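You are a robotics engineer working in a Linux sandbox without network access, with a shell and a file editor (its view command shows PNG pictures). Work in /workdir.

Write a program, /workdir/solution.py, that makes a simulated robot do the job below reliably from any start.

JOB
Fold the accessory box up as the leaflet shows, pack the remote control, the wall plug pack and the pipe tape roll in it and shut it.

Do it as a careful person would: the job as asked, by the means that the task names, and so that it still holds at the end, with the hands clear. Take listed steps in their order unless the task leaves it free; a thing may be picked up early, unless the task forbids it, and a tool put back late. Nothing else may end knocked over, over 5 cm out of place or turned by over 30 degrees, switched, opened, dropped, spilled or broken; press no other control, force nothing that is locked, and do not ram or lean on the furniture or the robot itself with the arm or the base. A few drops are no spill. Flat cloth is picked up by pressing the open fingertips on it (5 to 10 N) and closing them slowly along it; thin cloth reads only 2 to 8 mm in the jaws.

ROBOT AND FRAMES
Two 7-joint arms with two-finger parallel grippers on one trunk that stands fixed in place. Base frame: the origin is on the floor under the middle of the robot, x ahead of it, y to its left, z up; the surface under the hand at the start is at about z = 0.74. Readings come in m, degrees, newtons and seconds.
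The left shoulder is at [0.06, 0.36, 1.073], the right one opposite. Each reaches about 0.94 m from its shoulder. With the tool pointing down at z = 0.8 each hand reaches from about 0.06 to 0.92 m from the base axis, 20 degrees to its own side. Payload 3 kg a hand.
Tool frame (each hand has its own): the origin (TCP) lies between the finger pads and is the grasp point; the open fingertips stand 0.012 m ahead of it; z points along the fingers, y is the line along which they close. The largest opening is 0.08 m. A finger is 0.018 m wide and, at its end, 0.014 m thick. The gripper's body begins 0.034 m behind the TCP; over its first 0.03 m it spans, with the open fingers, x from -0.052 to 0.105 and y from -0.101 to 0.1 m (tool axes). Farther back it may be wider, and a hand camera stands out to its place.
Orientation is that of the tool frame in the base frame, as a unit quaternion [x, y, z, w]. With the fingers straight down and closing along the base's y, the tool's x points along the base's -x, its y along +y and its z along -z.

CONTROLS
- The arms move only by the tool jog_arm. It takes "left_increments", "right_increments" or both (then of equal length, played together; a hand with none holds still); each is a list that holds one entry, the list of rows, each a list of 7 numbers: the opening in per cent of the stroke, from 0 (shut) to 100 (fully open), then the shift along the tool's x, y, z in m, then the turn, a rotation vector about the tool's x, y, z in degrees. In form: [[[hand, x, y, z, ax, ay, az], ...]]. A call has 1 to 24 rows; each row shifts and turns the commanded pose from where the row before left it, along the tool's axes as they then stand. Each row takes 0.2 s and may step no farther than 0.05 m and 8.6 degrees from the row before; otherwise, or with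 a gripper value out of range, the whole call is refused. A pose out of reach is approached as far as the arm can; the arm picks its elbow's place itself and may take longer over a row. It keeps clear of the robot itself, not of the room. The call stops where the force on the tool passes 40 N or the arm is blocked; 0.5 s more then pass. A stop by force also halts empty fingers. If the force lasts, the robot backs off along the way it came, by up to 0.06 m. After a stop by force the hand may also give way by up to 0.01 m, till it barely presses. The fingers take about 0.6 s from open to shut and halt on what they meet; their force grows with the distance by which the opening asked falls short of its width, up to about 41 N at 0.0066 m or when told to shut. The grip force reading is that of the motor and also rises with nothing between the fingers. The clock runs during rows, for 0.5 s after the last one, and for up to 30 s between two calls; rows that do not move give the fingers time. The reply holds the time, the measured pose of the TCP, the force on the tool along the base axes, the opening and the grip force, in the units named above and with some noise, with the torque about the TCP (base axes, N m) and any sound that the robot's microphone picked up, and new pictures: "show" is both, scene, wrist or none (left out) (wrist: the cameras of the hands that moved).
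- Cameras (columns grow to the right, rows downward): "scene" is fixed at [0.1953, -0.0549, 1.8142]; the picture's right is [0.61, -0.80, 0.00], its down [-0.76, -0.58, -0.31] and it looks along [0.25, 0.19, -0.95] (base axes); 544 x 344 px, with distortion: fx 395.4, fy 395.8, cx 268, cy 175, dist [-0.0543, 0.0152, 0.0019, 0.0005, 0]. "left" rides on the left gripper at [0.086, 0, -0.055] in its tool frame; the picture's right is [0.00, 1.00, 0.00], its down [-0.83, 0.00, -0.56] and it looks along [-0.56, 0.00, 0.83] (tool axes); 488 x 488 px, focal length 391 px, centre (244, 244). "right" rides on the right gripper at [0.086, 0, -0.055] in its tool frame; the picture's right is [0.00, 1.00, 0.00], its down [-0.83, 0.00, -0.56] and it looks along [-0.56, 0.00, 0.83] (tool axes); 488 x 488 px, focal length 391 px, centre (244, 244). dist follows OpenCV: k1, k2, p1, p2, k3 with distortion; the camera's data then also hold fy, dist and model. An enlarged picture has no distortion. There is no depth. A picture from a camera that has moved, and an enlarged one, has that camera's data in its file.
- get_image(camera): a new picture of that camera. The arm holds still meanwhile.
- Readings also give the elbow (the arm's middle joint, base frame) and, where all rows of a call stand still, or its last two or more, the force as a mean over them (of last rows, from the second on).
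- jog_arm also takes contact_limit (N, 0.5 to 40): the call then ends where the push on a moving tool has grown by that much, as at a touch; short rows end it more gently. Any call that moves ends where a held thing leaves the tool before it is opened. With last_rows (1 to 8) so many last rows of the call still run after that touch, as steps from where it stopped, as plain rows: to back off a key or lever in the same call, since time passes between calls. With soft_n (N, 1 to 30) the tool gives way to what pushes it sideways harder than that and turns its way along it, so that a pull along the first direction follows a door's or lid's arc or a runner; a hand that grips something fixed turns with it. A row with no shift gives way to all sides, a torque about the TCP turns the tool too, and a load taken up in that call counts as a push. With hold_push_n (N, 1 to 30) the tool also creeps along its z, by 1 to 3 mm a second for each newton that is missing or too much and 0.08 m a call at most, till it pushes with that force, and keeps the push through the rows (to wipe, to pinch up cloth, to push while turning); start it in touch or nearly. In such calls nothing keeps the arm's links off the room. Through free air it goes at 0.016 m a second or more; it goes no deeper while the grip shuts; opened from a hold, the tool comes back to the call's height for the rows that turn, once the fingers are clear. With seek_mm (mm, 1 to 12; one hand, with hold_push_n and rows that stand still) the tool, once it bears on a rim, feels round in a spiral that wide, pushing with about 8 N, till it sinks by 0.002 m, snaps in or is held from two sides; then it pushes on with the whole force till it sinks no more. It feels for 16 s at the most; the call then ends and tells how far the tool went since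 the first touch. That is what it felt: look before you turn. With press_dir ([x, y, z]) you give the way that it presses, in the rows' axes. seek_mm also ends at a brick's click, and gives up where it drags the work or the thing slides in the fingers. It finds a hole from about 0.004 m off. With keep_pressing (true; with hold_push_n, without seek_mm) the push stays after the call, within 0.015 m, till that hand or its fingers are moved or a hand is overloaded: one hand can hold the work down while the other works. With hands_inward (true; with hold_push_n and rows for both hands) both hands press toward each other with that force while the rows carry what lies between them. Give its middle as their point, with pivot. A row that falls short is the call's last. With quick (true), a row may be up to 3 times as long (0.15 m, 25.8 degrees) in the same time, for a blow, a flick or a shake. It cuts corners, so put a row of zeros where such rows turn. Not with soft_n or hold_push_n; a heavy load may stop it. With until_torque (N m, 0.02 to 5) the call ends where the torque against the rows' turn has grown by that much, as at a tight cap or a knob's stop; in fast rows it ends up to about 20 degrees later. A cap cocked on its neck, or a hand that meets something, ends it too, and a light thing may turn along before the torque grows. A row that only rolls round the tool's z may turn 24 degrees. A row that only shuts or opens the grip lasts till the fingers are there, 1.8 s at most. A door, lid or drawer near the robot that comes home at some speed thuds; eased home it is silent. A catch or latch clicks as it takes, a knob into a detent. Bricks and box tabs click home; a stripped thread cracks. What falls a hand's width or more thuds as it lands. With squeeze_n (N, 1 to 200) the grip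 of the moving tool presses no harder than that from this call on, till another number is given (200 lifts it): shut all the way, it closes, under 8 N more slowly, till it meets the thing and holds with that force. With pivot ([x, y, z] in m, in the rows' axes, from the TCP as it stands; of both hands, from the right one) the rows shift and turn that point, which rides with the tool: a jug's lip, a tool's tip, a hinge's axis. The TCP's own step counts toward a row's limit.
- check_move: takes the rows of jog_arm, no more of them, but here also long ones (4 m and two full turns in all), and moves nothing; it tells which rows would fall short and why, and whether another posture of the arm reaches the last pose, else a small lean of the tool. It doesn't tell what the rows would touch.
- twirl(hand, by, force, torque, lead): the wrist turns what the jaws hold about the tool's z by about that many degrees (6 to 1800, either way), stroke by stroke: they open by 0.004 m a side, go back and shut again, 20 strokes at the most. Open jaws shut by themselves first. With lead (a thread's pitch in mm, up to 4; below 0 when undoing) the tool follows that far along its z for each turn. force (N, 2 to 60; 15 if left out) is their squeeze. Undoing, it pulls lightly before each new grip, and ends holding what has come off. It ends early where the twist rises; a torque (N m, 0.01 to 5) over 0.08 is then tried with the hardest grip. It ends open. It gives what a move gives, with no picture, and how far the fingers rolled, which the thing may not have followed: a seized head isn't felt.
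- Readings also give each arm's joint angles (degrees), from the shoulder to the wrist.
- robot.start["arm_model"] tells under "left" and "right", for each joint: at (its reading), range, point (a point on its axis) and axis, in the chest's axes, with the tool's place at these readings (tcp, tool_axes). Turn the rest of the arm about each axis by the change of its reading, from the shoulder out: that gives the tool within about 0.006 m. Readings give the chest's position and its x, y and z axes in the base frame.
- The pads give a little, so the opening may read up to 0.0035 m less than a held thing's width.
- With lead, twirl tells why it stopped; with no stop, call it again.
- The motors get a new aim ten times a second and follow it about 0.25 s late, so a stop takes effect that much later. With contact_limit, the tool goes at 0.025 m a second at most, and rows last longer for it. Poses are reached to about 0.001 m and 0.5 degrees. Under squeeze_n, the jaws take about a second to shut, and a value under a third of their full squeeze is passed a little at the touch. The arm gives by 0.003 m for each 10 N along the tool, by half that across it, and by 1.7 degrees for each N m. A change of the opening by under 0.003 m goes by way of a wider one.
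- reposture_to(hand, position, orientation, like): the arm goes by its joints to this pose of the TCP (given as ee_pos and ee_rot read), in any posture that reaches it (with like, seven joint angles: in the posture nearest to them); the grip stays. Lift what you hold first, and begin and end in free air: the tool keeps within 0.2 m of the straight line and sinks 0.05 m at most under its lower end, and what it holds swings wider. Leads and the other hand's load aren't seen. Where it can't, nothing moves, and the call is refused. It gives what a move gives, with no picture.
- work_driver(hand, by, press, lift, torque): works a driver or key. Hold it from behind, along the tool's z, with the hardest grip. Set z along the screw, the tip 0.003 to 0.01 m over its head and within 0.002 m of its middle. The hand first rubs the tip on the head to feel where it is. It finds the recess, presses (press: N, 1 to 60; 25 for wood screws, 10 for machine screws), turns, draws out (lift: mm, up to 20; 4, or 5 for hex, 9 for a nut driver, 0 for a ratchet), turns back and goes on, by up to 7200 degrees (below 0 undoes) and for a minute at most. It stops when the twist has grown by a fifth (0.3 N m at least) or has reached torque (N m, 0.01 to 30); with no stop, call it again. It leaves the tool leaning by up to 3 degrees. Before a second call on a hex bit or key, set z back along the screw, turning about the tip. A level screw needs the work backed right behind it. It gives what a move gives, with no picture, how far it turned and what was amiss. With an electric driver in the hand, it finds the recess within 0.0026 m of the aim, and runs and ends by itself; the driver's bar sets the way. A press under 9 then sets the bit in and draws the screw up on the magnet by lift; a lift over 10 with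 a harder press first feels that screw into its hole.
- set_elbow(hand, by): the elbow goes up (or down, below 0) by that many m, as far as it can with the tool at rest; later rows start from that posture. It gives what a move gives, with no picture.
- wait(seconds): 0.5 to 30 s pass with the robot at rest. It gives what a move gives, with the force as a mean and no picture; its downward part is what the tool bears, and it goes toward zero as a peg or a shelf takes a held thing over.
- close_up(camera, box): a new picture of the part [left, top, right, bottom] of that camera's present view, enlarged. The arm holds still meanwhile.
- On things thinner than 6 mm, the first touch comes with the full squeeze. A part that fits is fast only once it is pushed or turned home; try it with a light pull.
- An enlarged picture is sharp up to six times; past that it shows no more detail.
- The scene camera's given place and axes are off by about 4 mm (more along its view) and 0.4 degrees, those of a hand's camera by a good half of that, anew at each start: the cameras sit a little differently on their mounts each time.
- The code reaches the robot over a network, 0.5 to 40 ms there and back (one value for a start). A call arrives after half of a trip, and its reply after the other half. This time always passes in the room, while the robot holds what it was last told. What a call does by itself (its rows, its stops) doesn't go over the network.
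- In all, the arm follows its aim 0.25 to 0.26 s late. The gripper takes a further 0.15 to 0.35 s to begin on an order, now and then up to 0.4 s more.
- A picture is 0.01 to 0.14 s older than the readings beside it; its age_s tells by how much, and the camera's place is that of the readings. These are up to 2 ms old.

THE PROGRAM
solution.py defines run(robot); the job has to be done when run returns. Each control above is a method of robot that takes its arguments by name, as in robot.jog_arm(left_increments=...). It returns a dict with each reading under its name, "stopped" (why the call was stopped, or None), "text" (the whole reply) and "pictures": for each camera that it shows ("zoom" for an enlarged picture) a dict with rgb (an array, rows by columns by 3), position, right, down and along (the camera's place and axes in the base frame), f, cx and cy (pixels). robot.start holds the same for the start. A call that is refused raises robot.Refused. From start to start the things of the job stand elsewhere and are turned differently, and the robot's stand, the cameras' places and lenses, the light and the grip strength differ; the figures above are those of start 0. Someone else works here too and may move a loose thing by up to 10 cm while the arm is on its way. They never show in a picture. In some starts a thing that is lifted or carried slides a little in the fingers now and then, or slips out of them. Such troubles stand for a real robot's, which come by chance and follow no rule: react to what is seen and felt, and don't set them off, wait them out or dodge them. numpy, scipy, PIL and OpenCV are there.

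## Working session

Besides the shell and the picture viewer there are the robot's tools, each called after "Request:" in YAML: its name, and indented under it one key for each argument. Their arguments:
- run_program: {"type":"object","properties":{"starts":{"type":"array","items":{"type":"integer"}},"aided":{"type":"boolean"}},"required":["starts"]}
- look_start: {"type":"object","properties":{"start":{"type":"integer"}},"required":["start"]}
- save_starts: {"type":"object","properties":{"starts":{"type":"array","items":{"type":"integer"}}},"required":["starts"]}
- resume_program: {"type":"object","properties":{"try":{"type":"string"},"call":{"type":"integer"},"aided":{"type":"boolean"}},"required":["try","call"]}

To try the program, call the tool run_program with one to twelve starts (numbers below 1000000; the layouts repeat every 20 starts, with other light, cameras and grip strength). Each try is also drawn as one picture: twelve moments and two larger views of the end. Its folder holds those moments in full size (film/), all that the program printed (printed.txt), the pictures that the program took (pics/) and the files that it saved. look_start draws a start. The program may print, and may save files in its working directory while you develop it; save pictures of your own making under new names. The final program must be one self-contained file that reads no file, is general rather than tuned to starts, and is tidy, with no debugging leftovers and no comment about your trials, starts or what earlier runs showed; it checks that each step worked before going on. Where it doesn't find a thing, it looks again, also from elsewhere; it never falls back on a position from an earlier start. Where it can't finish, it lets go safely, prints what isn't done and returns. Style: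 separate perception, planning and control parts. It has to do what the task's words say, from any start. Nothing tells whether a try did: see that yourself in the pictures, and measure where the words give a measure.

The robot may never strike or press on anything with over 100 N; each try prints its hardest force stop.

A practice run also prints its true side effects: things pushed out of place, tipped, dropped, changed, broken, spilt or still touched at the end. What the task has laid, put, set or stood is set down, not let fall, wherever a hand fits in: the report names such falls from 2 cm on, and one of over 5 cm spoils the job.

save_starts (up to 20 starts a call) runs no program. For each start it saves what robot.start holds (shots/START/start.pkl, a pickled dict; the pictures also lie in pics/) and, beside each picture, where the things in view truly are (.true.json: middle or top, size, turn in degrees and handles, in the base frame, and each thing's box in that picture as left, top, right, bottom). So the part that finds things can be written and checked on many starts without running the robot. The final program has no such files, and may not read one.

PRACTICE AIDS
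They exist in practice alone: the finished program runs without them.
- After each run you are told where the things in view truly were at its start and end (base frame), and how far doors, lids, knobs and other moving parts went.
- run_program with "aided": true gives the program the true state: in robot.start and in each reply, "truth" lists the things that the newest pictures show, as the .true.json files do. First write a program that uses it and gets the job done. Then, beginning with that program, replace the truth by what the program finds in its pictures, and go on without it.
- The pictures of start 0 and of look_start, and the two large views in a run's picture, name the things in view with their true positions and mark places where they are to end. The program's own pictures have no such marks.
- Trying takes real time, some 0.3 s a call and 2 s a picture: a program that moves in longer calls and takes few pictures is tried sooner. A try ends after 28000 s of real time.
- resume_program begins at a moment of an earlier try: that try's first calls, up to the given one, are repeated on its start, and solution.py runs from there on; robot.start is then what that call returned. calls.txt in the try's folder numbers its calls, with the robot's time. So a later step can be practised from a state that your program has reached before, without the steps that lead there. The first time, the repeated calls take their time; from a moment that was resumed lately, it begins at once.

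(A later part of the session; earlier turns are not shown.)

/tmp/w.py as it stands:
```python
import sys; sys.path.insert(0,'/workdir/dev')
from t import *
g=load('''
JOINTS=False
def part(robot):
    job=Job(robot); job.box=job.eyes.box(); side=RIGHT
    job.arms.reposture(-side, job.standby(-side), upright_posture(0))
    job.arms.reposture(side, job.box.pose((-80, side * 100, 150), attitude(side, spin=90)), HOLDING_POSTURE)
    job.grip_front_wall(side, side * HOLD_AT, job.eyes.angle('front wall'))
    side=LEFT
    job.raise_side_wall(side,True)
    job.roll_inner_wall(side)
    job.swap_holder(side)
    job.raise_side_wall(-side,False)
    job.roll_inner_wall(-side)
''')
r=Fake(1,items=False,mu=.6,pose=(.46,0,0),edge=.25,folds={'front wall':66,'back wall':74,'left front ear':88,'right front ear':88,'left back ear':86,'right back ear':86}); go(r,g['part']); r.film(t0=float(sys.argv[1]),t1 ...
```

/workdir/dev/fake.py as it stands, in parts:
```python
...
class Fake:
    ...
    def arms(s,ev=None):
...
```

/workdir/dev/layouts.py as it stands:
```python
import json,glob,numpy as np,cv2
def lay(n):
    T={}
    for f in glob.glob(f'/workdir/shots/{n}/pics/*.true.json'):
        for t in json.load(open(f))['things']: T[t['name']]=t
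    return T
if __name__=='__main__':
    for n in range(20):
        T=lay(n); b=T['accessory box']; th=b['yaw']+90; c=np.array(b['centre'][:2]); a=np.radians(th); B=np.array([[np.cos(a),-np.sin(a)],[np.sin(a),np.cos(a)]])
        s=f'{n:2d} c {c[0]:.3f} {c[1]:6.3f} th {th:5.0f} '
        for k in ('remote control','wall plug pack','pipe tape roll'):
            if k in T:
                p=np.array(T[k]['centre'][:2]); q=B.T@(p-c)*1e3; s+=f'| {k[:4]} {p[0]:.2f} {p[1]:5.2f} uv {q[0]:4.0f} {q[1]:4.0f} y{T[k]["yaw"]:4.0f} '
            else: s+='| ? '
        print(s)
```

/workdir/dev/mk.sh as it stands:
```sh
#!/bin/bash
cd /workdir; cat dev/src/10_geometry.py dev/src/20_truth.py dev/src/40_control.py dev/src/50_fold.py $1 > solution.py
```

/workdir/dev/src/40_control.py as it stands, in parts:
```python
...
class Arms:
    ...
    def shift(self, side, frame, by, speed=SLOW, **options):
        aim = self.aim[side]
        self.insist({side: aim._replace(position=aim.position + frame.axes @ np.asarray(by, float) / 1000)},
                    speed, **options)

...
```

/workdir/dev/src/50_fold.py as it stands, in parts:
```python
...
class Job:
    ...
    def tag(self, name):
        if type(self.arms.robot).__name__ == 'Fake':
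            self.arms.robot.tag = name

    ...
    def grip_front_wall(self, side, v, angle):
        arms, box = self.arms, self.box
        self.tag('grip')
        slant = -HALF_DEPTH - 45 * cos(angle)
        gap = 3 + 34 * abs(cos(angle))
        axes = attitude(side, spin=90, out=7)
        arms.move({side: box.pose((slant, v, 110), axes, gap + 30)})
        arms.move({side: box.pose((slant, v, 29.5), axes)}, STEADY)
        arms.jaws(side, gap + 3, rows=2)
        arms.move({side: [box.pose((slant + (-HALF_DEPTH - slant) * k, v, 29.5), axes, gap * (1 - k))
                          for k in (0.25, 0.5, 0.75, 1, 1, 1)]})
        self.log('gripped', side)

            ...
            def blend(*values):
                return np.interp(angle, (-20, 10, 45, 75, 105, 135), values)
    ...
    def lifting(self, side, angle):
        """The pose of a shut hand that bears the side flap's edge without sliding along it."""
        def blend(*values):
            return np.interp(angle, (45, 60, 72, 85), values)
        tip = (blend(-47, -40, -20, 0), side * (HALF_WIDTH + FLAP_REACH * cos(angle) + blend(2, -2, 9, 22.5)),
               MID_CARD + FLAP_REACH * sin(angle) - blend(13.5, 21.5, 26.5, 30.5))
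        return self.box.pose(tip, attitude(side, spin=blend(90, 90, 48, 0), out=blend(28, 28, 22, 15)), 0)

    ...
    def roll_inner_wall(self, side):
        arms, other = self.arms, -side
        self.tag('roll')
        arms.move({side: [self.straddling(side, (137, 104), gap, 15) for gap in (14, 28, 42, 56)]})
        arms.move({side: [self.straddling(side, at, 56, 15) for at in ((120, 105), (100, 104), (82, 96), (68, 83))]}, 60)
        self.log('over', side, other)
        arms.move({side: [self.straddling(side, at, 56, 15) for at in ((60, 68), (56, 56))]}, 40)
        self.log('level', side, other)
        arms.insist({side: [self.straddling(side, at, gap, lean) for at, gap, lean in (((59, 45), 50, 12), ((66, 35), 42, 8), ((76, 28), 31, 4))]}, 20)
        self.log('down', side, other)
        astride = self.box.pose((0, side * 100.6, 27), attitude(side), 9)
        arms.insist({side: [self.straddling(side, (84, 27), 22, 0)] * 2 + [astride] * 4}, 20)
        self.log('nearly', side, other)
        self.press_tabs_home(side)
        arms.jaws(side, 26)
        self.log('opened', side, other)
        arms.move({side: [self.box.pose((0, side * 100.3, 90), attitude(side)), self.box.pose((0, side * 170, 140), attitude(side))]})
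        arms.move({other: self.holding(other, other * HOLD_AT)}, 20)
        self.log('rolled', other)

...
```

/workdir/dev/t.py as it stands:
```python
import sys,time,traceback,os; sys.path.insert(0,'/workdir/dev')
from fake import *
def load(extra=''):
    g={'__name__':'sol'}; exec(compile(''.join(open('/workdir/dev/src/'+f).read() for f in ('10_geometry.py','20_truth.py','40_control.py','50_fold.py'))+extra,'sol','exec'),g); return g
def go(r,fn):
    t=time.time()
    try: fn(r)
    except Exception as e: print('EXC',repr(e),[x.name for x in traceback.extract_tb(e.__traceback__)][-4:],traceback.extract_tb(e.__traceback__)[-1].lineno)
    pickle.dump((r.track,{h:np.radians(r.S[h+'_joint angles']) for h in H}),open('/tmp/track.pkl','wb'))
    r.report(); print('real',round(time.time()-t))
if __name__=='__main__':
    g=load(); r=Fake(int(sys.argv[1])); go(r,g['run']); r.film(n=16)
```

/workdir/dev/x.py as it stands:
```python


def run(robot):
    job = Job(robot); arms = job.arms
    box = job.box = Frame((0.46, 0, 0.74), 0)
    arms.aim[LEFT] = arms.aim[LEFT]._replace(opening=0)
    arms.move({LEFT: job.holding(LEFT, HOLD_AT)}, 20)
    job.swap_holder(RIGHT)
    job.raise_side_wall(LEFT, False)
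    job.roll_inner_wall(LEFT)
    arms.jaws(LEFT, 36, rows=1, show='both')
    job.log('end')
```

```bash
cd /workdir/dev; cat fake.py
```

```text
"""Offline stand-in for the robot: two compliant floating hands, creased card, kinematic arms for clearance checks."""
import numpy as np, mujoco, pickle, cv2, copy
from scipy.spatial.transform import Rotation as Rot
from scipy.spatial import ConvexHull
from arms import Arm,gap,CN
from layouts import lay
H=('left','right'); TZ=0.74
def rect(u0,u1,v0,v1): return [(u0,v0),(u1,v0),(u1,v1),(u0,v1)]
PAN={}  # name: parent, hinge point, axis, polygon, crease length
PAN['base']=(None,(0,0),None,rect(-61.5,61.5,-103.3,103.3),0)
PAN['front wall']=('base',(-61.5,0),(0,1,0),rect(-123.5,-61.5,-100.5,100.5),200)
PAN['back wall']=('base',(61.5,0),(0,-1,0),rect(61.5,124,-100.5,100.5),200)
PAN['lid']=('back wall',(124,0),(0,-1,0),rect(124,244.5,-92.5,92.5),185)
PAN['tuck flap']=('lid',(244.3,0),(0,-1,0),[(244.5,-87),(283,-87),(296,-80),(301,-66),(301,66),(296,80),(283,87),(244.5,87)],174)
for n,s in (('left',1),('right',-1)):
    m=lambda P,k=1:[(k*u,s*v) for u,v in P]
    ear=[(64.5,100.5),(122,100.5),(120,132),(106,157),(67,157),(64.5,154)]
    PAN[n+' front ear']=('front wall',(-90,s*100.3),(s,0,0),m(ear,-1),57)
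    PAN[n+' back ear']=('back wall',(90,s*100.3),(s,0,0),m(ear),57)
    PAN[n+' outer wall']=('base',(0,s*103.3),(s,0,0),m(rect(-62.5,62.5,103.3,166.5)),123)
    PAN[n+' wall top']=(n+' outer wall',(0,s*166.5),(s,0,0),m(rect(-58.5,58.5,166.5,172.5)),117)
    PAN[n+' inner wall']=(n+' wall top',(0,s*172.5),(s,0,0),m(rect(-57.5,57.5,172.5,233.5)),117)
    PAN[n+' lid wing']=('lid',(180,s*92.5),(s,0,0),m([(128,92.5),(140,118),(158,135),(178,146),(219,146),(238,92.5)]),110)
ITEMS={'remote control':(.044,.135,.018,.09),'wall plug pack':(.07,.045,.022,.05),'pipe tape roll':(.05,.05,.025,.03)}
def f(a): return ' '.join('%.5f'%x for x in a)
def build(c,th,items,edge,mu):
    meshes=[]
    def body(n,o):
        par,hp,ax,poly,L=PAN[n]; P=(np.array(poly)-hp)/1e3; pos=(np.array(hp)-o)/1e3
        if len(P)==4: g=f'<geom name="{n}" class="card" type="box" pos="{f(P.mean(0))} 0" size="{f(np.ptp(P,axis=0)/2)} .0014"/>'
        else:
            meshes.append(f'<mesh name="{n}" vertex="{" ".join(f([x,y,z]) for x,y in P for z in (-.0014,.0014))}"/>'); g=f'<geom name="{n}" class="card" type="mesh" mesh="{n}"/>'
        kids=''.join(body(k,np.array(hp)) for k,v in PAN.items() if v[0]==n)
        if par is None: return f'<body name="base" pos="{c[0]} {c[1]} {TZ+.0014}" euler="0 0 {th}"><freejoint name="base"/>{g}{kids}</body>'
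        return f'<body name="{n}" pos="{f(pos)} 0"><joint name="{n}" axis="{f(ax)}" stiffness="{1.15*L/200}" damping="{.01*L/200}" frictionloss="{.018*L/200}" solreffriction=".004 1" solimpfriction=".9999 .9999 .001" armature="2e-5"/>{g}{kids}</body>'
    B=body('base',np.zeros(2)); hands='';act='';eq=''
    for h in H:
        fg=''
        for k,s in (('a',1),('b',-1)):
            fg+=f'<body name="{h}{k}" gravcomp="1"><joint name="{h}{k}" type="slide" axis="0 {s} 0" range="0 .04" damping="60" armature=".3"/><geom name="{h} tip {k}" class="hand" pos="0 {s*.007} -.011" size=".009 .007 .023"/><geom name="{h} finger {k}" class="hand" pos="0 {s*.0135} -.02" size=".0082 .0125 .014"/></body>'
            act+=f'<position name="{h}{k}" joint="{h}{k}" kp="12000" forcerange="-41 41"/>'
        eq+=f'<joint joint1="{h}a" joint2="{h}b" solref=".005 1"/>'
        hands+=f'''<body name="{h}" gravcomp="1"><inertial pos="0 0 0" mass="1.5" diaginertia=".02 .02 .02"/>'''+''.join(f'<joint name="{h}{i}" type="slide" axis="{f(np.eye(3)[i])}" stiffness="2200" damping="110"/>' for i in range(3))+f'''<joint name="{h}r" type="ball" stiffness="34" damping="1.6"/>
        <geom name="{h} body" class="hand" pos="0 0 -.067" size=".021 .101 .033"/><geom name="{h} block" class="hand" pos="-.035 0 -.063" size=".017 .016 .02"/>
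        <geom name="{h} camera" class="hand" pos=".086 0 -.058" size=".016 .014 .016"/><geom name="{h} stalk" class="hand" pos=".05 0 -.07" size=".03 .006 .006"/>
        <geom name="{h} wrist" class="hand" type="cylinder" pos="0 0 -.17" size=".046 .07"/>{fg}</body>'''
    it=''
    for n,(p,yaw) in items.items():
        a,b,z,m=ITEMS[n]; g=f'type="cylinder" size="{a/2} {z/2}"' if 'roll' in n else f'type="box" size="{a/2} {b/2} {z/2}"'
        it+=f'<body name="{n}" pos="{p[0]} {p[1]} {TZ+z/2}" euler="0 0 {yaw}"><freejoint name="{n}"/><geom name="{n}" {g} mass="{m}" condim="4"/></body>'
    return f'''<mujoco><option timestep="0.002" integrator="implicitfast" cone="elliptic" impratio="40" tolerance="1e-6" noslip_iterations="0"/>
    <default><geom friction="{mu} .002 .0001" solref=".005 1" solimp=".97 .995 .0005"/><default class="card"><geom density="160"/></default><default class="hand"><geom type="box" mass=".02" condim="4"/></default></default>
    <asset>{''.join(meshes)}</asset><worldbody><geom name="table" type="box" pos="{edge+.35} 0 {TZ-.02}" size=".35 .65 .02"/><geom name="plate" type="box" pos="0 0 {TZ-.02}" size=".165 .5 .02"/>
    <geom name="leaflet" type="box" pos="{edge+.49+.15*.423} 0 {TZ+.15*.906}" euler="0 25 0" size=".002 .215 .15"/>{B}{hands}{it}</worldbody><equality>{eq}</equality><actuator>{act}</actuator></mujoco>'''
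class Refused(Exception): pass
class Fake:
    Refused=Refused
    def __init__(s,n=1,mu=0.45,back=31.,pose=None,edge=None,items=True,folds=None):
        T=lay(n); b=T['accessory box']; c=b['centre']; th=b['yaw']+90; a=np.radians(th)
        s.edge=edge or c[0]-max(123.5*np.cos(a)+100*abs(np.sin(a)),106*np.cos(a)+157*abs(np.sin(a)),56*np.cos(a)+234*abs(np.sin(a)))/1e3-.015
        if pose: c,th=pose[:2],pose[2]
        s.items={k:(T[k]['centre'],T[k]['yaw']) for k in ITEMS} if items else {}
        s.m=m=mujoco.MjModel.from_xml_string(build(c,th,s.items,s.edge,mu)); s.d=d=mujoco.MjData(m); s.back=np.radians(back)
        S=pickle.load(open(f'/workdir/shots/{n}/start.pkl','rb')); s.S=S; s.arm={h:Arm(h) for h in H}; s.q={h:np.radians(S[h+'_joint angles']) for h in H}
        s.names=[k for k in PAN if k!='base']; s.qa=np.array([m.joint(k).qposadr[0] for k in s.names]); s.ji=np.array([m.joint(k).id for k in s.names])
        s.L=np.array([PAN[k][4]/200 for k in s.names]); s.worked=np.zeros(len(s.L)); s.lock=np.zeros(len(s.L),bool)
        for k,v in (folds or {}).items():
            i=s.names.index(k); d.qpos[s.qa[i]]=m.qpos_spring[s.qa[i]]=np.radians(v); s.worked[i]=abs(np.radians(v))/.56
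        s.cmd={};s.ha={};s.want={};s.aim={}
        for h in H:
            s.ha[h]=m.joint(h+'0').qposadr[0]; s.cmd[h]=(np.array(S[h+'_ee_pos']),Rot.from_quat(S[h+'_ee_rot'])); s.put(h); s.want[h]=s.aim[h]=.04
            for k in 'ab': d.joint(h+k).qpos=.04; d.actuator(h+k).ctrl=.04
        s.track=[];s.near={};s.frames=[];s.calls=0;s.tag='';s.worst={};s.touch={};s.hardest=0; mujoco.mj_forward(m,d); s.start=s.reply(); s.start['arm_model']=S['arm_model']; s.start['pictures']=S['pictures']
    def put(s,h,q=None):
        p,R=s.cmd[h]; a=s.ha[h]; s.d.qpos[a:a+7]=s.m.qpos_spring[a:a+7]=np.r_[p,np.roll(R.as_quat(),1)]
    def pose(s,h): a=s.ha[h]; return s.d.qpos[a:a+3].copy(),Rot.from_quat(np.roll(s.d.qpos[a+3:a+7],-1))
    def force(s,h):
        mujoco.mj_rnePostConstraint(s.m,s.d); return sum(s.d.body(h+k).cfrc_ext[3:] for k in ('','a','b')).copy()
    def tick(s,poses):
        m,d=s.m,s.d
        for h,(p,qw) in poses.items(): m.qpos_spring[s.ha[h]:s.ha[h]+7]=np.r_[p,qw]
        for h in H:
            s.aim[h]+=np.clip(s.want[h]-s.aim[h],-.0007,.0007)
            for k in 'ab': d.actuator(h+k).ctrl=s.aim[h]
        mujoco.mj_step(m,d,5)
        q=d.qpos[s.qa]; q0=m.qpos_spring[s.qa]; s.worked=np.maximum(s.worked,np.abs(q)); A=np.degrees(s.worked)
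        y=np.radians(np.interp(A,(15,41,57,92,180),(15,27,33,47,90))); q0=np.clip(q0,q-y,q+y)
        q0=q0+(np.clip(q0,q-.87*y,q+.87*y)-q0)*.004
        m.qpos_spring[s.qa]=np.where(s.lock,np.pi/2,q0); m.jnt_stiffness[s.ji]=np.where(s.lock,3,np.interp(A,(15,40,92),(.30,.24,.20))*s.L/y)
    def watch(s):
        m,d=s.m,s.d
        for n in H:
            i=[s.names.index(n+k) for k in (' outer wall',' wall top',' inner wall')]; a=np.degrees(d.qpos[s.qa[i]])
            if a[0]>84 and a.sum()>267.5 and not s.lock[i[0]]: s.lock[i]=True; s.sound='click'
            a,b=sorted((m.geom(c.geom1).name,m.geom(c.geom2).name))
            hand=lambda n:n.split()[-1] in('body','block','camera','stalk','wrist')
            fing=lambda n:n.split()[-1] in 'ab'
            if hand(a) or hand(b) or (fing(a) and fing(b) and a[0]!=b[0]) or 'leaflet' in (a,b) and 'table' not in (a,b): s.touch.setdefault((s.tag,a,b),round(d.time,1))
    def arms(s,ev=None):
        s.track.append((s.tag,ev,{h:(s.cmd[h][0].copy(),s.cmd[h][1].as_matrix()) for h in H}))
        w=s.worst.setdefault(s.tag,{'gap':(9,),'lim':(99,),'low':(9,),'side':0,'miss':0}); C={}
        for h in H:
            p,R=s.cmd[h]; k=s.arm[h]; s.q[h],ok=k.ik(p,R.as_matrix(),s.q[h],margin=0.01); q=s.q[h]; C[h]=k.capsules(q); w['miss']+=not ok
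            mg=np.degrees(np.minimum(q-k.lim[:,0],k.lim[:,1]-q)); w['lim']=min(w['lim'],(round(float(mg.min())),h[0]+str(mg.argmin()+1)))
            w['low']=min(w['low'],min((round(float(min(a[2],b[2])-r-TZ),3),h[0]+CN[i]) for i,(a,b,r) in enumerate(C[h]) if 2<i<10)); w['side']=max(w['side'],round(float(max(max(abs(a[1]),abs(b[1]))+r for a,b,r in C[h])),2))
        if not hasattr(s,'hg'):
            s.hg=[s.m.geom(h+' '+k).id for h in H for k in ('body','block','camera','stalk','wrist')]; s.og=[s.m.geom(k).id for k in list(PAN)+['table','leaflet']]
        for a in s.hg:
            for b in s.og+[x for x in s.hg if x>a+4 and a<s.hg[5]<=x]:
                if s.m.geom_rbound[a]+s.m.geom_rbound[b]+.02<np.linalg.norm(s.d.geom_xpos[a]-s.d.geom_xpos[b]): continue
                x=mujoco.mj_geomDistance(s.m,s.d,a,b,.02,None)
                if x<.0199 and x!=0: k=(s.m.geom(a).name,s.m.geom(b).name); n=s.near.setdefault(s.tag,{}); n[k]=min(n.get(k,(99,)),(round(x*1e3),round(s.d.time,1)))
        g=gap(C['left'],C['right']); w['gap']=min(w['gap'],(round(float(g[0]),3),g[1],g[2]))
    def rest(s,t):
        for i in range(int(t*100)): s.tick({})
        s.watch()
    def jog_arm(s,left_increments=None,right_increments=None,show=None,contact_limit=None,squeeze_n=None,quick=False,**kw):
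        rows={h:r[0] for h,r in (('left',left_increments),('right',right_increments)) if r is not None}; n={len(r) for r in rows.values()}; assert len(n)==1; n=n.pop(); assert 1<=n<=24
        for h,R in rows.items():
            for r in R: assert 0<=r[0]<=100 and np.linalg.norm(r[1:4])<=.05001 and (np.linalg.norm(r[4:])<=8.601 or abs(r[6])<=24 and np.hypot(r[4],r[5])<1e-3),r
            if squeeze_n:
                for k in 'ab': s.m.actuator(h+k).forcerange=[-min(41,squeeze_n),41]
        stopped=None; F0={h:s.force(h) for h in rows}; s.sound=None
        for i in range(n):
            T=20
            if contact_limit: T=max(T,int(max(np.linalg.norm(rows[h][i][1:4]) for h in rows)/.025*100))
            path={}
            for h in rows:
                r=rows[h][i]; p,R=s.cmd[h]; t=np.arange(1,T+1)[:,None]/T; s.want[h]=r[0]*.0004 if r[0]>0 else -.004
                path[h]=(p+t*R.apply(r[1:4]),R*Rot.from_rotvec(t*np.radians(r[4:])))
            Q={h:np.roll(path[h][1].as_quat(),1,axis=1) for h in rows}
            for j in range(T):
                s.tick({h:(path[h][0][j],Q[h][j]) for h in rows})
                if j%4==3:
                    for h in H:
                        F=s.force(h); s.hardest=max(s.hardest,np.linalg.norm(F))
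                        if np.linalg.norm(F)>40: stopped=f'force on the {h} tool passed its limit'
                        if contact_limit and h in rows and np.linalg.norm(F-F0[h])>contact_limit: stopped='touch'
                    if stopped: break
            for h in rows: s.cmd[h]=(path[h][0][j],path[h][1][j])
            s.watch(); s.arms()
            if stopped:
                if stopped!='touch': s.contacts()
                for h in H: s.cmd[h]=s.pose(h); s.m.qpos_spring[s.ha[h]:s.ha[h]+7]=s.d.qpos[s.ha[h]:s.ha[h]+7]
                break
            if i%3==2: s.snap()
        s.rest(.5); return s.reply(stopped,show)
    def reposture_to(s,hand,position,orientation,like=None):
        k=s.arm[hand]; R=Rot.from_quat(orientation); q,ok=k.ik(np.array(position),R.as_matrix(),np.radians(like) if like is not None else s.q[hand],n=200)
        if not ok: raise Refused('no posture')
        q0=s.q[hand].copy(); N=max(5,int(np.abs(q-q0).max()/.12))
        for i in range(1,N+1):
            s.q[hand]=q0+(q-q0)*i/N; p1,R1=k.fk(s.q[hand])[:2]; R1=Rot.from_matrix(R1); p0,R0=s.cmd[hand]; rv=(R0.inv()*R1).as_rotvec()
            for j in range(1,16): s.tick({hand:(p0+(p1-p0)*j/15,np.roll((R0*Rot.from_rotvec(rv*j/15)).as_quat(),1))})
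            s.cmd[hand]=(p1,R1); s.watch(); s.arms(); s.track.pop()
        s.cmd[hand]=(np.array(position),R); s.arms((hand,q.copy())); s.rest(.5); return s.reply()
    def contacts(s,least=3):
        out={}
        for i in range(s.d.ncon):
            c=s.d.contact[i]; F=np.zeros(6); mujoco.mj_contactForce(s.m,s.d,i,F)
            if F[0]>least/3: k=(s.m.geom(c.geom1).name,s.m.geom(c.geom2).name); out[k]=out.get(k,0)+F[0]
        print('CONTACTS',{k:round(v) for k,v in out.items() if v>least},{k:round(np.degrees(s.d.qpos[a])) for k,a in zip(s.names,s.qa) if abs(s.d.qpos[a])>.05})
    def wait(s,seconds): s.rest(seconds); return s.reply()
    def snap(s): s.frames.append((s.d.time,s.tag,s.d.qpos.copy(),dict(s.q)))
    def truth(s):
        b=s.d.body('base'); R=b.xmat.reshape(3,3); T=[{'name':'accessory box','centre':list(b.xpos.round(4)),'yaw':round(np.degrees(np.arctan2(R[1,0],R[0,0]))-90,1),'tilt':round(np.degrees(np.arccos(min(1,R[2,2]))))}]
        for k,a in zip(s.names,s.qa): T.append({'name':'accessory box '+k,'now':round(float(np.degrees(s.d.qpos[a])),1),'pivot':list(s.d.body(k).xpos),'axis':list(s.d.joint(k).xaxis)})
        for k in s.items:
            b=s.d.body(k); R=b.xmat.reshape(3,3); T.append({'name':k,'centre':list(b.xpos.round(4)),'yaw':round(np.degrees(np.arctan2(R[1,0],R[0,0])),1)})
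        return T
    def reply(s,stopped=None,show=None):
        s.calls+=1; s.snap(); r={'chest position':[0,0,1.073],'stopped':stopped,'text':str(getattr(s,'sound','')),'time':round(s.d.time,1),'truth':s.truth(),'pictures':{}}
        if getattr(s,'sound',None): r['sound']=s.sound
        for h in H:
            p,R=s.pose(h); r[h+'_ee_pos']=list(p); r[h+'_ee_rot']=list(R.as_quat()); r[h+'_ft_force']=list(s.force(h).round(1)); r[h+'_moment']=[0,0,0]
            r[h+'_gripper_width']=round(float(s.d.joint(h+'a').qpos[0]+s.d.joint(h+'b').qpos[0]),4); r[h+'_grip_force']=abs(float(s.d.actuator(h+'a').force[0])); r[h+'_joint angles']=list(np.degrees(s.q[h]).round(1))
        return r
    def report(s):
        for t,w in s.worst.items():
            print('%-14s'%t,'gap',*w['gap'],'lim',*w['lim'],'low',*w['low'],'side',w['side'],'MISS %d'%w['miss'] if w['miss'] else '','; '.join('%s/%s %d@%.0f'%(*k,*v) for k,v in sorted(s.near.get(t,{}).items(),key=lambda x:x[1])[:4] if v[0]<12))
        for k,t in s.touch.items(): print('TOUCH',t,k)
        print('calls',s.calls,'time',round(s.d.time),'hardest',round(s.hardest))
    def hulls(s):
        if not hasattr(s,'_h'):
            m=s.m; s._h={}
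                z=m.geom_size[g]
                if m.geom_type[g]==6: V=np.array([[x,y,w] for x in(-1,1) for y in(-1,1) for w in(-1,1)])*z
                elif m.geom_type[g]==5: V=np.array([[z[0]*np.cos(a),z[0]*np.sin(a),w*z[1]] for a in np.arange(10)*np.pi/5 for w in(-1,1)])
                else: i=m.geom_dataid[g]; V=m.mesh_vert[m.mesh_vertadr[i]:m.mesh_vertadr[i]+m.mesh_vertnum[i]].astype(float)
                s._h[g]=(V,ConvexHull(V))
        return s._h
    def draw(s,fr,eye,size=(400,300),foc=520,arms=True):
        d=mujoco.MjData(s.m); d.qpos[:]=fr[2]; mujoco.mj_kinematics(s.m,d); at=d.body('base').xpos*[1,1,0]+[0.02,0,TZ+.07]; e=at+eye
        z=(at-e)/np.linalg.norm(at-e); x=np.cross(z,[0,0,1]); x/=np.linalg.norm(x); C=np.array([x,np.cross(z,x),z]); W,Hh=size
        img=np.full((Hh,W,3),235,np.uint8); zb=np.full((Hh,W),9.,np.float32); X,Y=np.meshgrid((np.arange(W)-W/2)/foc,(np.arange(Hh)-Hh/2)/foc)
        for g,(V,hull) in s.hulls().items():
            n=s.m.geom(g).name; R=C@d.geom_xmat[g].reshape(3,3); t=C@(d.geom_xpos[g]-e); P=V@R.T+t
            if n in('table','plate'): continue
            uv=(P[:,:2]/P[:,2:]*foc+[W/2,Hh/2]); col=np.array((110,160,200) if n in PAN else (255,255,255) if n=='leaflet' else (80,200,80) if n in ITEMS else (220,120,90) if n[0]=='l' else (90,90,230))
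            for tri,eq in zip(hull.simplices,hull.equations):
                nn=R@eq[:3]; dd=nn@P[tri[0]]
                if dd>=0: continue
                q=uv[tri]; x0,y0=np.maximum(q.min(0).astype(int)-1,0); x1,y1=np.minimum(q.max(0).astype(int)+2,[W,Hh])
                if x1<=x0 or y1<=y0: continue
                mk=np.zeros((y1-y0,x1-x0),np.uint8); cv2.fillConvexPoly(mk,np.round((q-[x0,y0])*16).astype(np.int32),1,shift=4); sl=np.s_[y0:y1,x0:x1]
                zz=np.clip(dd/(nn[0]*X[sl]+nn[1]*Y[sl]+nn[2]),P[tri,2].min(),P[tri,2].max()); ok=(mk>0)&(zz<zb[sl]); zb[sl][ok]=zz[ok]; img[sl][ok]=col*(.62+.38*(C.T@nn)@[-.35,.35,.87])
        cv2.putText(img,'%.1f %s'%fr[:2],(3,12),0,.4,(0,0,0)); return img
    def film(s,t0=0,t1=1e9,n=12,eye=(-.45,-.5,.35),out='/workdir/pics/m.png',cols=4,**kw):
        F=[x for x in s.frames if t0<=x[0]<=t1]; ts=np.array([x[0] for x in F]); I=[s.draw(F[np.abs(ts-t).argmin()],np.array(eye),**kw) for t in np.linspace(ts[0],ts[-1],n)]
        I+=[I[0]*0]*(-len(I)%cols); cv2.imwrite(out,np.vstack([np.hstack(I[i:i+cols]) for i in range(0,len(I),cols)]))
if __name__=='__main__':
    import sys,time
    g={}; exec(open('/workdir/dev/lib0.py').read()+open('/workdir/dev/e15.py').read(),g); r=Fake(1); t=time.time(); g['run'](r); r.report(); print(time.time()-t); r.film()
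```

View /workdir/pics/m1.png

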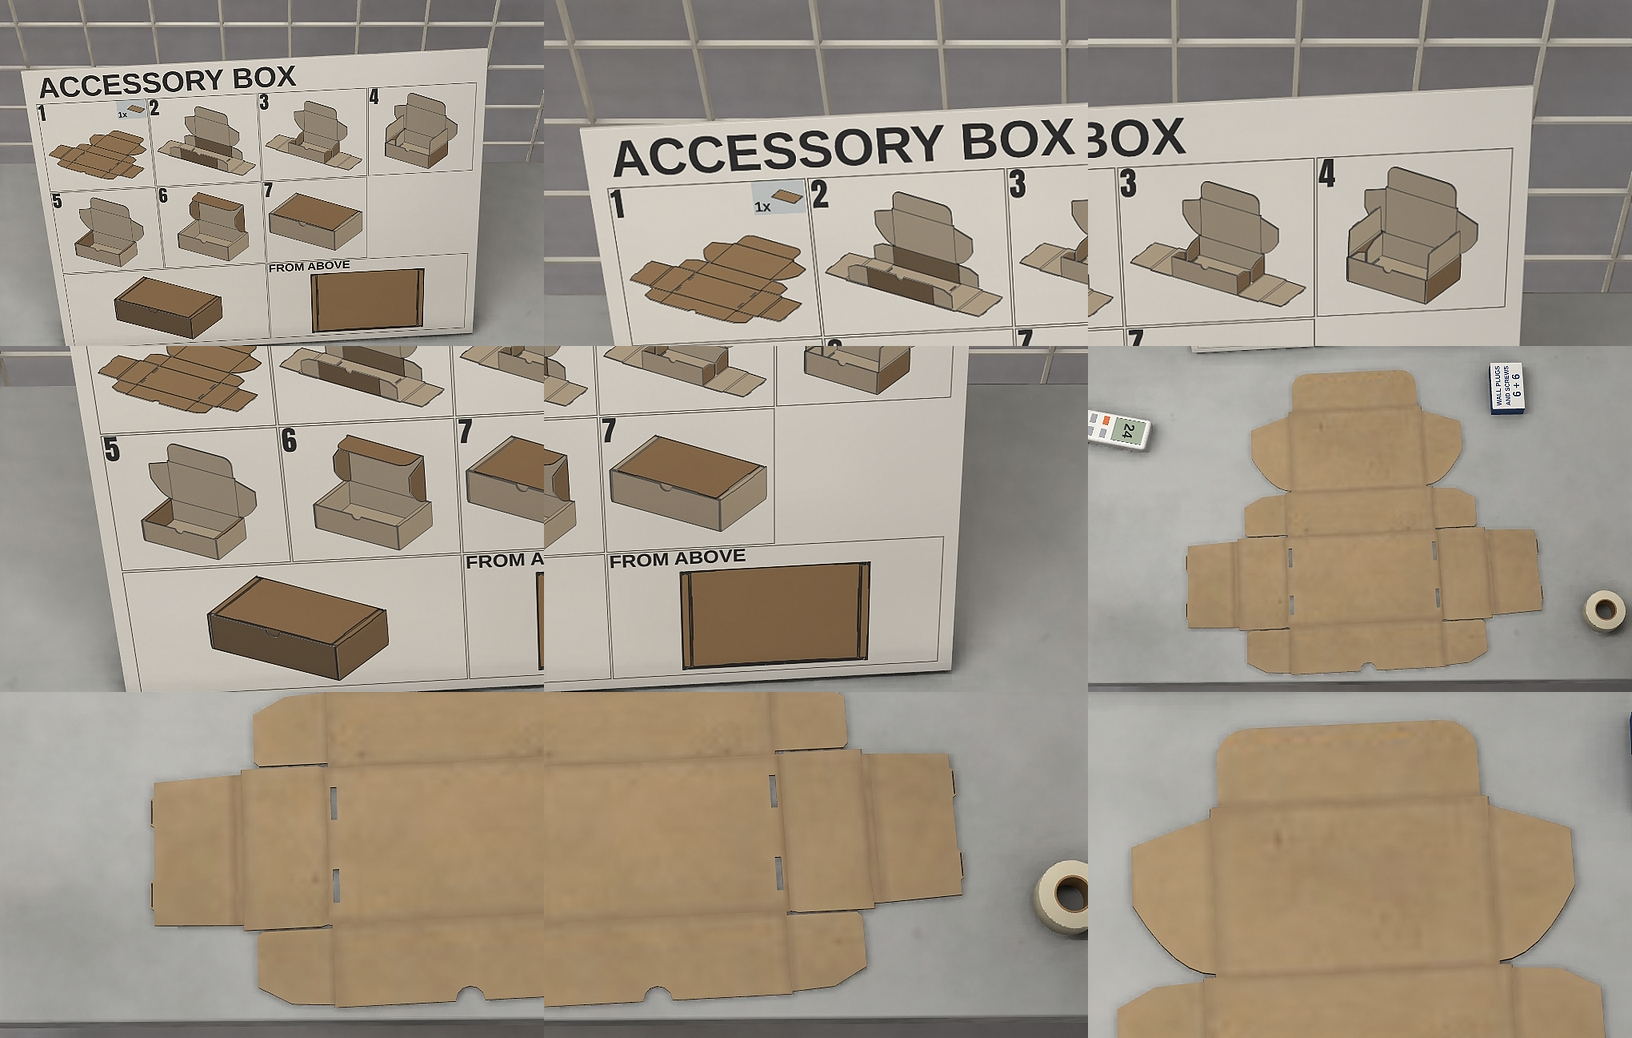

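```bash
cd /workdir/dev; python - <<'E'
s=open('src/50_fold.py').read()
s=s.replace("""        arms, box = self.arms, self.box
        arms.clicked = False
        arms.shift(side, box, (0, 0, -10), 6)""","""        arms, box = self.arms, self.box
        arms.shift(side, box, (0, 0, -10), 6)""")
s=s.replace("""        self.tag('roll')
""","""        self.tag('roll')
        arms.clicked = False
""")
s=s.replace("blend(13.5, 21.5, 26.5, 30.5))","blend(13.5, 23, 33, 34))")
open('src/50_fold.py','w').write(s)
E
python /tmp/w.py 30 45
```

```text
   8.3 gripped box [0, 0, 1] y0.1 bw=74 fw=90 lbe=86 lfe=88 rbe=86 rfe=88 | r [-61.8, -70.0, 29.8] F[-1, 0, 1] o2.3
  14.7 under box [15, 0, 41] y-0.0 t40 bw=71 fw=90 lbe=86 lfe=88 rbe=86 rfe=88 | l [-47.0, 231.7, 27.8] F[0, 0, 0] o-0.0 | r [-14.5, -70.0, 102.1] F[0, 0, 0] o2.3
  18.3 down box [1, -1, 1] y-0.5 bw=72 fw=90 lbe=86 lfe=88 liw=6 low=11 lwt=6 rbe=86 rfe=88 | l [-47.2, 232.1, 27.5] F[0, 1, -1] o-0.0 | r [-61.2, -70.5, 29.7] F[1, -1, 11] o2.3
  21.7 60 box [1, -1, 1] y-0.5 bw=72 fw=90 lbe=86 lfe=88 liw=6 low=54 lwt=7 rbe=86 rfe=88 | l [-40.2, 168.3, 93.3] F[0, 2, 0] o-0.0 | r [-61.2, -70.5, 29.4] F[1, -1, 11] o2.3
  27.3 nudged box [0, -1, 2] y-0.0 bw=91 fw=90 lbe=86 lfe=88 llw=4 low=23 l=6 rbe=86 rfe=88 | l [73.2, 126.2, 137.2] F[1, 0, 0] o-0.0
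  31.9 back box [0, -1, 1] y-0.0 bw=78 fw=90 lbe=86 lfe=88 low=23 rbe=86 rfe=88 | l [-47.0, 231.7, 27.8] F[0, 0, 0] o-0.0
  39.6 raised box [1, 0, 1] y-0.3 bw=77 fw=90 lbe=87 lfe=89 liw=5 low=80 lwt=5 rbe=86 rfe=88 | l [-0.3, 137.8, 99.5] F[-1, 1, 0] o-0.0 | r [-61.5, -70.2, 29.8] F[0, 0, 12] o2.3
  43.0 over box [1, 0, 1] y-0.4 bw=77 fw=90 lbe=94 lfe=90 liw=12 low=90 lwt=54 rbe=86 rfe=88 | l [-0.0, 96.2, 76.6] F[0, 3, 2] o55.8 | r [-61.4, -70.3, 29.5] F[0, -1, 11] o2.3
  44.5 level box [1, 0, 1] y-0.4 bw=78 fw=90 lbe=95 lfe=90 liw=40 low=90 lwt=64 rbe=86 rfe=88 | l [-0.0, 83.5, 50.4] F[0, 1, 4] o56.0 | r [-61.4, -70.3, 29.4] F[0, -1, 11] o2.3
  46.4 down box [1, 0, 1] y-0.4 bw=78 fw=90 lbe=89 lfe=90 liw=92 low=89 lwt=58 rbe=86 rfe=88 | l [-0.0, 90.4, 29.0] F[0, -2, 4] o31.2 | r [-61.4, -70.3, 29.3] F[0, -1, 10] o2.3
  48.3 nearly box [1, 0, 1] y-0.4 bw=78 fw=90 lbe=90 lfe=90 liw=117 low=90 lwt=60 rbe=86 rfe=88 | l [-0.0, 99.7, 28.0] F[0, -2, 2] o9.8 | r [-61.4, -70.4, 29.2] F[0, -1, 10] o2.3
  50.6 press 20 box [1, 0, 1] y-0.3 bw=80 fw=90 lbe=90 lfe=90 liw=91 low=90 lwt=88 rbe=86 rfe=88 | l [0.0, 100.4, 20.0] F[0, 0, 7] o9.2
  50.6 wiggled True box [1, 0, 1] y-0.3 bw=80 fw=90 lbe=90 lfe=90 liw=91 low=90 lwt=88 rbe=86 rfe=88 | l [0.0, 100.4, 20.0] F[0, 0, 7] o9.2
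  52.4 opened box [0, 0, 1] y-0.3 bw=81 fw=90 lbe=90 lfe=90 liw=90 low=90 lwt=88 rbe=86 rfe=88 | l [-0.0, 100.4, 21.0] F[0, 0, 0] o26.0 | r [-61.5, -70.3, 29.0] F[0, -1, 10] o2.3
  54.6 rolled box [0, 0, 2] y-0.2 bw=82 fw=90 lbe=90 lfe=90 liw=90 low=90 lwt=89 rbe=86 rfe=88 | r [-61.4, -70.2, 29.6] F[0, 0, 0] o2.3
  60.3 both box [0, 1, 2] y-0.0 bw=83 fw=90 lbe=90 lfe=90 liw=90 low=90 lwt=90 rbe=86 rfe=88 | l [-61.4, 70.0, 29.5] F[0, 0, 0] o2.3 | r [-61.5, -70.1, 29.7] F[0, 0, 0] o2.3
  62.9 swapped box [0, 0, 2] y-0.0 bw=83 fw=90 lbe=90 lfe=90 liw=90 low=90 lwt=90 rbe=86 rfe=88 | l [-61.5, 70.0, 29.7] F[0, 0, 0] o2.3
  67.5 under box [15, 0, 41] y0.0 t40 bw=83 fw=89 lbe=90 lfe=90 liw=90 low=90 lwt=90 rbe=86 rfe=88 | r [-47.0, -231.7, 27.8] F[0, 0, 0] o-0.0 | l [-14.5, 70.0, 102.1] F[0, 0, 0] o2.3
  71.1 down box [1, 1, 2] y0.5 bw=83 fw=90 lbe=90 lfe=90 liw=90 low=90 lwt=90 rbe=86 rfe=88 riw=5 row=11 rwt=6 | r [-47.2, -232.1, 27.4] F[0, -1, -1] o-0.0 | l [-61.2, 70.3, 28.9] F[0, 1, 10] o2.3
  74.6 60 box [1, 1, 1] y0.5 bw=83 fw=90 lbe=90 lfe=90 liw=90 low=90 lwt=90 rbe=86 rfe=88 riw=6 row=54 rwt=7 | r [-40.2, -168.3, 93.3] F[0, -2, 0] o-0.0 | l [-61.2, 70.2, 28.5] F[0, 0, 9] o2.3
  78.6 raised box [1, 1, 1] y0.5 bw=83 fw=90 lbe=90 lfe=90 liw=90 low=90 lwt=90 rbe=88 rfe=89 riw=5 row=79 rwt=5 | r [-0.3, -137.9, 99.5] F[-1, -1, 0] o-0.0 | l [-61.2, 70.2, 28.3] F[0, 0, 8] o2.3
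  82.0 over box [1, 1, 1] y0.4 bw=83 fw=90 lbe=90 lfe=90 liw=90 low=90 lwt=90 rbe=91 rfe=90 riw=12 row=90 rwt=54 | r [0.0, -96.1, 76.6] F[0, -2, 2] o55.8 | l [-61.2, 70.3, 28.1] F[0, 1, 8] o2.3
  83.5 level box [1, 1, 1] y0.4 bw=83 fw=90 lbe=90 lfe=90 liw=90 low=90 lwt=90 rbe=91 rfe=90 riw=11 row=90 rwt=91 | r [0.0, -83.5, 50.2] F[0, -1, 3] o56.0 | l [-61.2, 70.3, 28.1] F[0, 1, 8] o2.3
  85.4 down box [1, 1, 1] y0.5 bw=83 fw=90 lbe=90 lfe=90 liw=90 low=90 lwt=90 rbe=90 rfe=90 riw=56 row=90 rwt=94 | r [0.0, -90.5, 28.5] F[0, 2, 4] o31.2 | l [-61.2, 70.2, 28.6] F[1, 0, 9] o2.3
  87.3 nearly box [1, 1, 1] y0.5 bw=83 fw=90 lbe=90 lfe=90 liw=90 low=90 lwt=90 rbe=90 rfe=90 riw=90 row=90 rwt=90 | r [-0.0, -99.9, 27.1] F[0, 2, 0] o9.1 | l [-61.3, 70.3, 28.6] F[0, 1, 9] o2.3
  89.6 press 20 box [1, 1, 1] y0.4 bw=83 fw=90 lbe=90 lfe=90 liw=90 low=90 lwt=90 rbe=90 rfe=90 riw=90 row=90 rwt=90 | r [-0.0, -100.0, 19.9] F[0, 1, 6] o9.1
  89.6 wiggled True box [1, 1, 1] y0.4 bw=83 fw=90 lbe=90 lfe=90 liw=90 low=90 lwt=90 rbe=90 rfe=90 riw=90 row=90 rwt=90 | r [-0.0, -100.0, 19.9] F[0, 1, 6] o9.1
  91.4 opened box [1, 1, 1] y0.4 bw=83 fw=90 lbe=90 lfe=90 liw=90 low=90 lwt=90 rbe=90 rfe=90 riw=90 row=90 rwt=90 | r [0.0, -100.0, 20.8] F[0, 0, 0] o26.0 | l [-61.3, 70.2, 28.3] F[0, 0, 8] o2.3
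  93.6 rolled box [1, 0, 2] y0.2 t1 bw=83 fw=89 lbe=90 lfe=90 liw=90 low=90 lwt=90 rbe=90 rfe=90 riw=90 row=90 rwt=90 | l [-61.4, 70.2, 29.6] F[0, 0, 0] o2.3
               gap 0.27 bulge l7 lim 20 r4 low 0.236 rl7 side 0.48  
grip           gap 0.275 bulge l7 lim 20 r4 low 0.115 rl7 side 0.48  right body/right front ear 6@6; right body/front wall 10@7; right body/right back ear 10@7
raise side     gap 0.108 hand l7 lim 14 l4 low 0.098 ll7 side 0.49  right body/right inner wall 3@68; left body/left inner wall 4@14; left body/left wall top 6@63; left body/front wall 8@74
nudge          gap 0.171 bulge l7 lim 16 l4 low 0.098 ll7 side 0.5  right body/front wall 9@22; right body/right back ear 9@22; right body/right front ear 11@22; right body/lid 11@27
roll           gap 0.036 hand hand lim 24 l4 low 0.103 ll7 side 0.48  left body/left wall top 0@50; right body/right wall top 0@89; left body/left inner wall 1@50; left body/left outer wall 1@50
swap           gap 0.08 l7 l7 lim 14 l4 low 0.114 ll7 side 0.48  left body/left wall top 6@59; left body/left inner wall 7@59; right body/front wall 8@60; left body/front wall 9@59
TOUCH 49.7 ('roll', 'left body', 'left wall top')
TOUCH 88.7 ('roll', 'right body', 'right wall top')
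calls 51 time 94 hardest 14
real 28
```

```bash
cd /workdir/dev; ./mk.sh dev/x.py
```

```text
(no output)
```

Request:
resume_program:
  try: "runs/035_start1"
  call: 114
  aided: true

```text
start 1: the program crashed; ended at 321 s after 48 calls; force stops 0; side effects: kit box front is still touched; kit box left side is still touched; kit box left inner is still touched; kit box left roll is still touched; picture: runs/036_start1/film.png
truly, at the start (base frame, m): accessory box middle [0.458, -0.015, 0.741], turned -87.0 degrees; remote control middle [0.672, 0.346, 0.749], turned 169.0 degrees; accessory box inside top [0.462, -0.015, 0.743], turned -87.0 degrees; wall plug pack middle [0.729, -0.217, 0.751], turned 1.0 degrees; pipe tape roll middle [0.408, -0.331, 0.752], turned 105.0 degrees; accessory box left lid wing middle [0.638, 0.108, 0.741], turned to 0.0 degrees (shut 90.0, open 0.0); accessory box left back ear middle [0.544, 0.116, 0.741], turned to 0.0 degrees (shut 90.0, open 0.0); accessory box left inner wall middle [0.449, 0.189, 0.741], turned to 0.0 degrees (shut 90.0, open 0.0); accessory box left wall top middle [0.451, 0.155, 0.741], turned to 0.0 degrees (shut 90.0, open 0.0); accessory box left outer wall middle [0.452, 0.12, 0.741], turned to 0.0 degrees (shut 90.0, open 0.0); accessory box right inner wall middle [0.467, -0.219, 0.741], turned to 0.0 degrees (shut 90.0, open 0.0); accessory box lid middle [0.643, -0.007, 0.741], turned to -0.0 degrees (shut 90.0, open 0.0); accessory box right wall top middle [0.466, -0.185, 0.741], turned to 0.0 degrees (shut 90.0, open 0.0); accessory box back wall middle [0.551, -0.011, 0.741], turned to -0.0 degrees (shut 90.0, open 0.0); accessory box tuck flap middle [0.73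, -0.003, 0.741], turned to -0.0 degrees (shut 90.0, open 0.0); accessory box right outer wall middle [0.464, -0.15, 0.741], turned to 0.0 degrees (shut 90.0, open 0.0)
truly, at the end (base frame, m): accessory box middle [0.459, 0.001, 0.742], turned -89.0 degrees; remote control middle [0.672, 0.346, 0.749], turned 169.0 degrees; accessory box inside top [0.463, 0.001, 0.743], turned -89.0 degrees; wall plug pack middle [0.729, -0.217, 0.751], turned 1.0 degrees; accessory box left outer wall middle [0.457, 0.104, 0.773], turned to 89.9 degrees (shut 90.0, open 0.0); accessory box left front ear middle [0.422, 0.1, 0.772], turned to 89.6 degrees (shut 90.0, open 0.0); accessory box right outer wall middle [0.46, -0.103, 0.773], turned to 89.6 degrees (shut 90.0, open 0.0); accessory box front wall middle [0.397, 0.0, 0.773], turned to 89.0 degrees (shut 90.0, open 0.0); accessory box back wall middle [0.523, 0.002, 0.773], turned to 85.4 degrees (shut 90.0, open 0.0); accessory box lid middle [0.53, 0.002, 0.864], turned to 0.1 degrees (shut 90.0, open 0.0); accessory box right lid wing middle [0.531, -0.113, 0.865], turned to 1.3 degrees (shut 90.0, open 0.0); accessory box tuck flap middle [0.537, 0.002, 0.952], turned to 0.2 degrees (shut 90.0, open 0.0); leaflet middle [0.896, 0.022, 0.873], turned -87.0 degrees
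truly, parts that move: accessory box left lid wing turns from 90 (shut) to 0 (open) degrees: 0 at the start, 0 to 0.3 on the way, 0.2 at the end; accessory box left back ear turns from 90 (shut) to 0 (open) degrees: 0 at the start, 0 to 0 on the way, 0 at the end; accessory box left inner wall turns from 90 (shut) to 0 (open) degrees: 0 at the start, 0 to 109.5 on the way, 109.5 at the end; accessory box left wall top turns from 90 (shut) to 0 (open) degrees: 0 at the start, 0 to 0 on the way, 0 at the end; accessory box left outer wall turns from 90 (shut) to 0 (open) degrees: 0 at the start, 0 to 90.5 on the way, 89.9 at the end; accessory box right inner wall turns from 90 (shut) to 0 (open) degrees: 0 at the start, 0 to 120.1 on the way, 99.9 at the end; accessory box lid turns from 90 (shut) to 0 (open) degrees: -0 at the start, -0 to 0.5 on the way, 0.1 at the end; accessory box right wall top turns from 90 (shut) to 0 (open) degrees: 0 at the start, 0 to 80.9 on the way, 79.4 at the end
riw=100 row=90 rwt=79 | l [0.4, 99.4, 30.1] F[-1, -2, 5] o11.2 q39,23,-5,140,8,17,27 | r [-61.0, -69.0, 25.4] F[2, 3, 4] o2.7 q18,22,18,148,-9,6,-47
 291.5 press 20 box [1, 0, 1] y0.0 bw=85 fw=89 lfe=90 liw=108 low=90 rbe=90 rfe=90 riw=100 row=90 rwt=79 | l [1.3, 99.1, 21.9] F[2, 0, 21] o10.6 q40,24,-5,140,8,15,27
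 295.3 wiggled False box [1, 0, 1] y0.0 bw=85 fw=89 lfe=90 liw=108 low=90 rbe=90 rfe=90 riw=100 row=90 rwt=79 | l [0.3, 99.1, 21.7] F[2, 0, 19] o10.4 q40,24,-5,140,8,15,27
 299.3 press 26 box [1, 0, 1] y0.0 bw=85 fw=89 lfe=90 liw=108 low=90 rbe=90 rfe=90 riw=100 row=90 rwt=79 | l [0.2, 99.1, 21.7] F[0, 0, 24] o10.4 q40,24,-5,140,8,15,27
 303.1 wiggled False box [1, -1, 1] y0.0 bw=85 fw=89 lfe=90 liw=109 low=90 rbe=90 rfe=90 riw=100 row=90 rwt=79 | l [0.3, 99.0, 21.7] F[-2, 1, 22] o10.3 q40,24,-5,140,8,15,27
 304.3 press 30 box [1, -1, 1] y0.0 bw=85 fw=89 lfe=90 liw=109 low=90 rbe=90 rfe=90 riw=100 row=90 rwt=79 | l [0.3, 99.0, 21.6] F[-2, 1, 29] o10.3 q40,24,-5,140,8,15,27
 308.1 wiggled False box [1, -1, 1] y0.0 bw=85 fw=89 lfe=90 liw=109 low=90 rbe=90 rfe=90 riw=100 row=90 rwt=79 | l [0.4, 98.9, 21.6] F[-5, 1, 32] o10.3 q40,24,-5,140,8,15,27
 310.9 press 33 box [1, -1, 1] y0.0 bw=85 fw=89 lfe=90 liw=109 low=90 rbe=90 rfe=90 riw=100 row=90 rwt=79 | l [0.4, 98.9, 21.6] F[-1, 1, 33] o10.3 q40,24,-5,140,8,15,27
 314.8 wiggled False box [1, -1, 1] y0.0 bw=85 fw=89 lfe=90 liw=109 low=90 rbe=90 rfe=90 riw=100 row=90 rwt=79 | l [0.3, 98.9, 21.6] F[0, 1, 30] o10.7 q40,24,-5,140,8,15,27
 315.7 press 33 box [1, -1, 1] y0.0 bw=85 fw=89 lfe=90 liw=109 low=90 rbe=90 rfe=90 riw=100 row=90 rwt=79 | l [0.3, 98.9, 21.6] F[1, -1, 32] o10.6 q40,24,-5,140,8,15,27
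 319.5 wiggled False box [1, -1, 1] y0.0 bw=85 fw=89 lfe=90 liw=109 low=90 rbe=90 rfe=90 riw=100 row=90 rwt=79 | l [0.4, 98.9, 21.6] F[-1, 0, 33] o10.6 q40,24,-5,140,8,15,27
Traceback (most recent call last):
  File "solution.py", line 670, in run
    job.roll_inner_wall(LEFT)
    ~~~~~~~~~~~~~~~~~~~^^^^^^
  File "solution.py", line 601, in roll_inner_wall
    self.press_tabs_home(side)
    ~~~~~~~~~~~~~~~~~~~~^^^^^^
  File "solution.py", line 623, in press_tabs_home
    raise Failed(f'the tabs of the {HAND[side]} wall did not click')
<run_path>.Failed: the tabs of the left wall did not click
```

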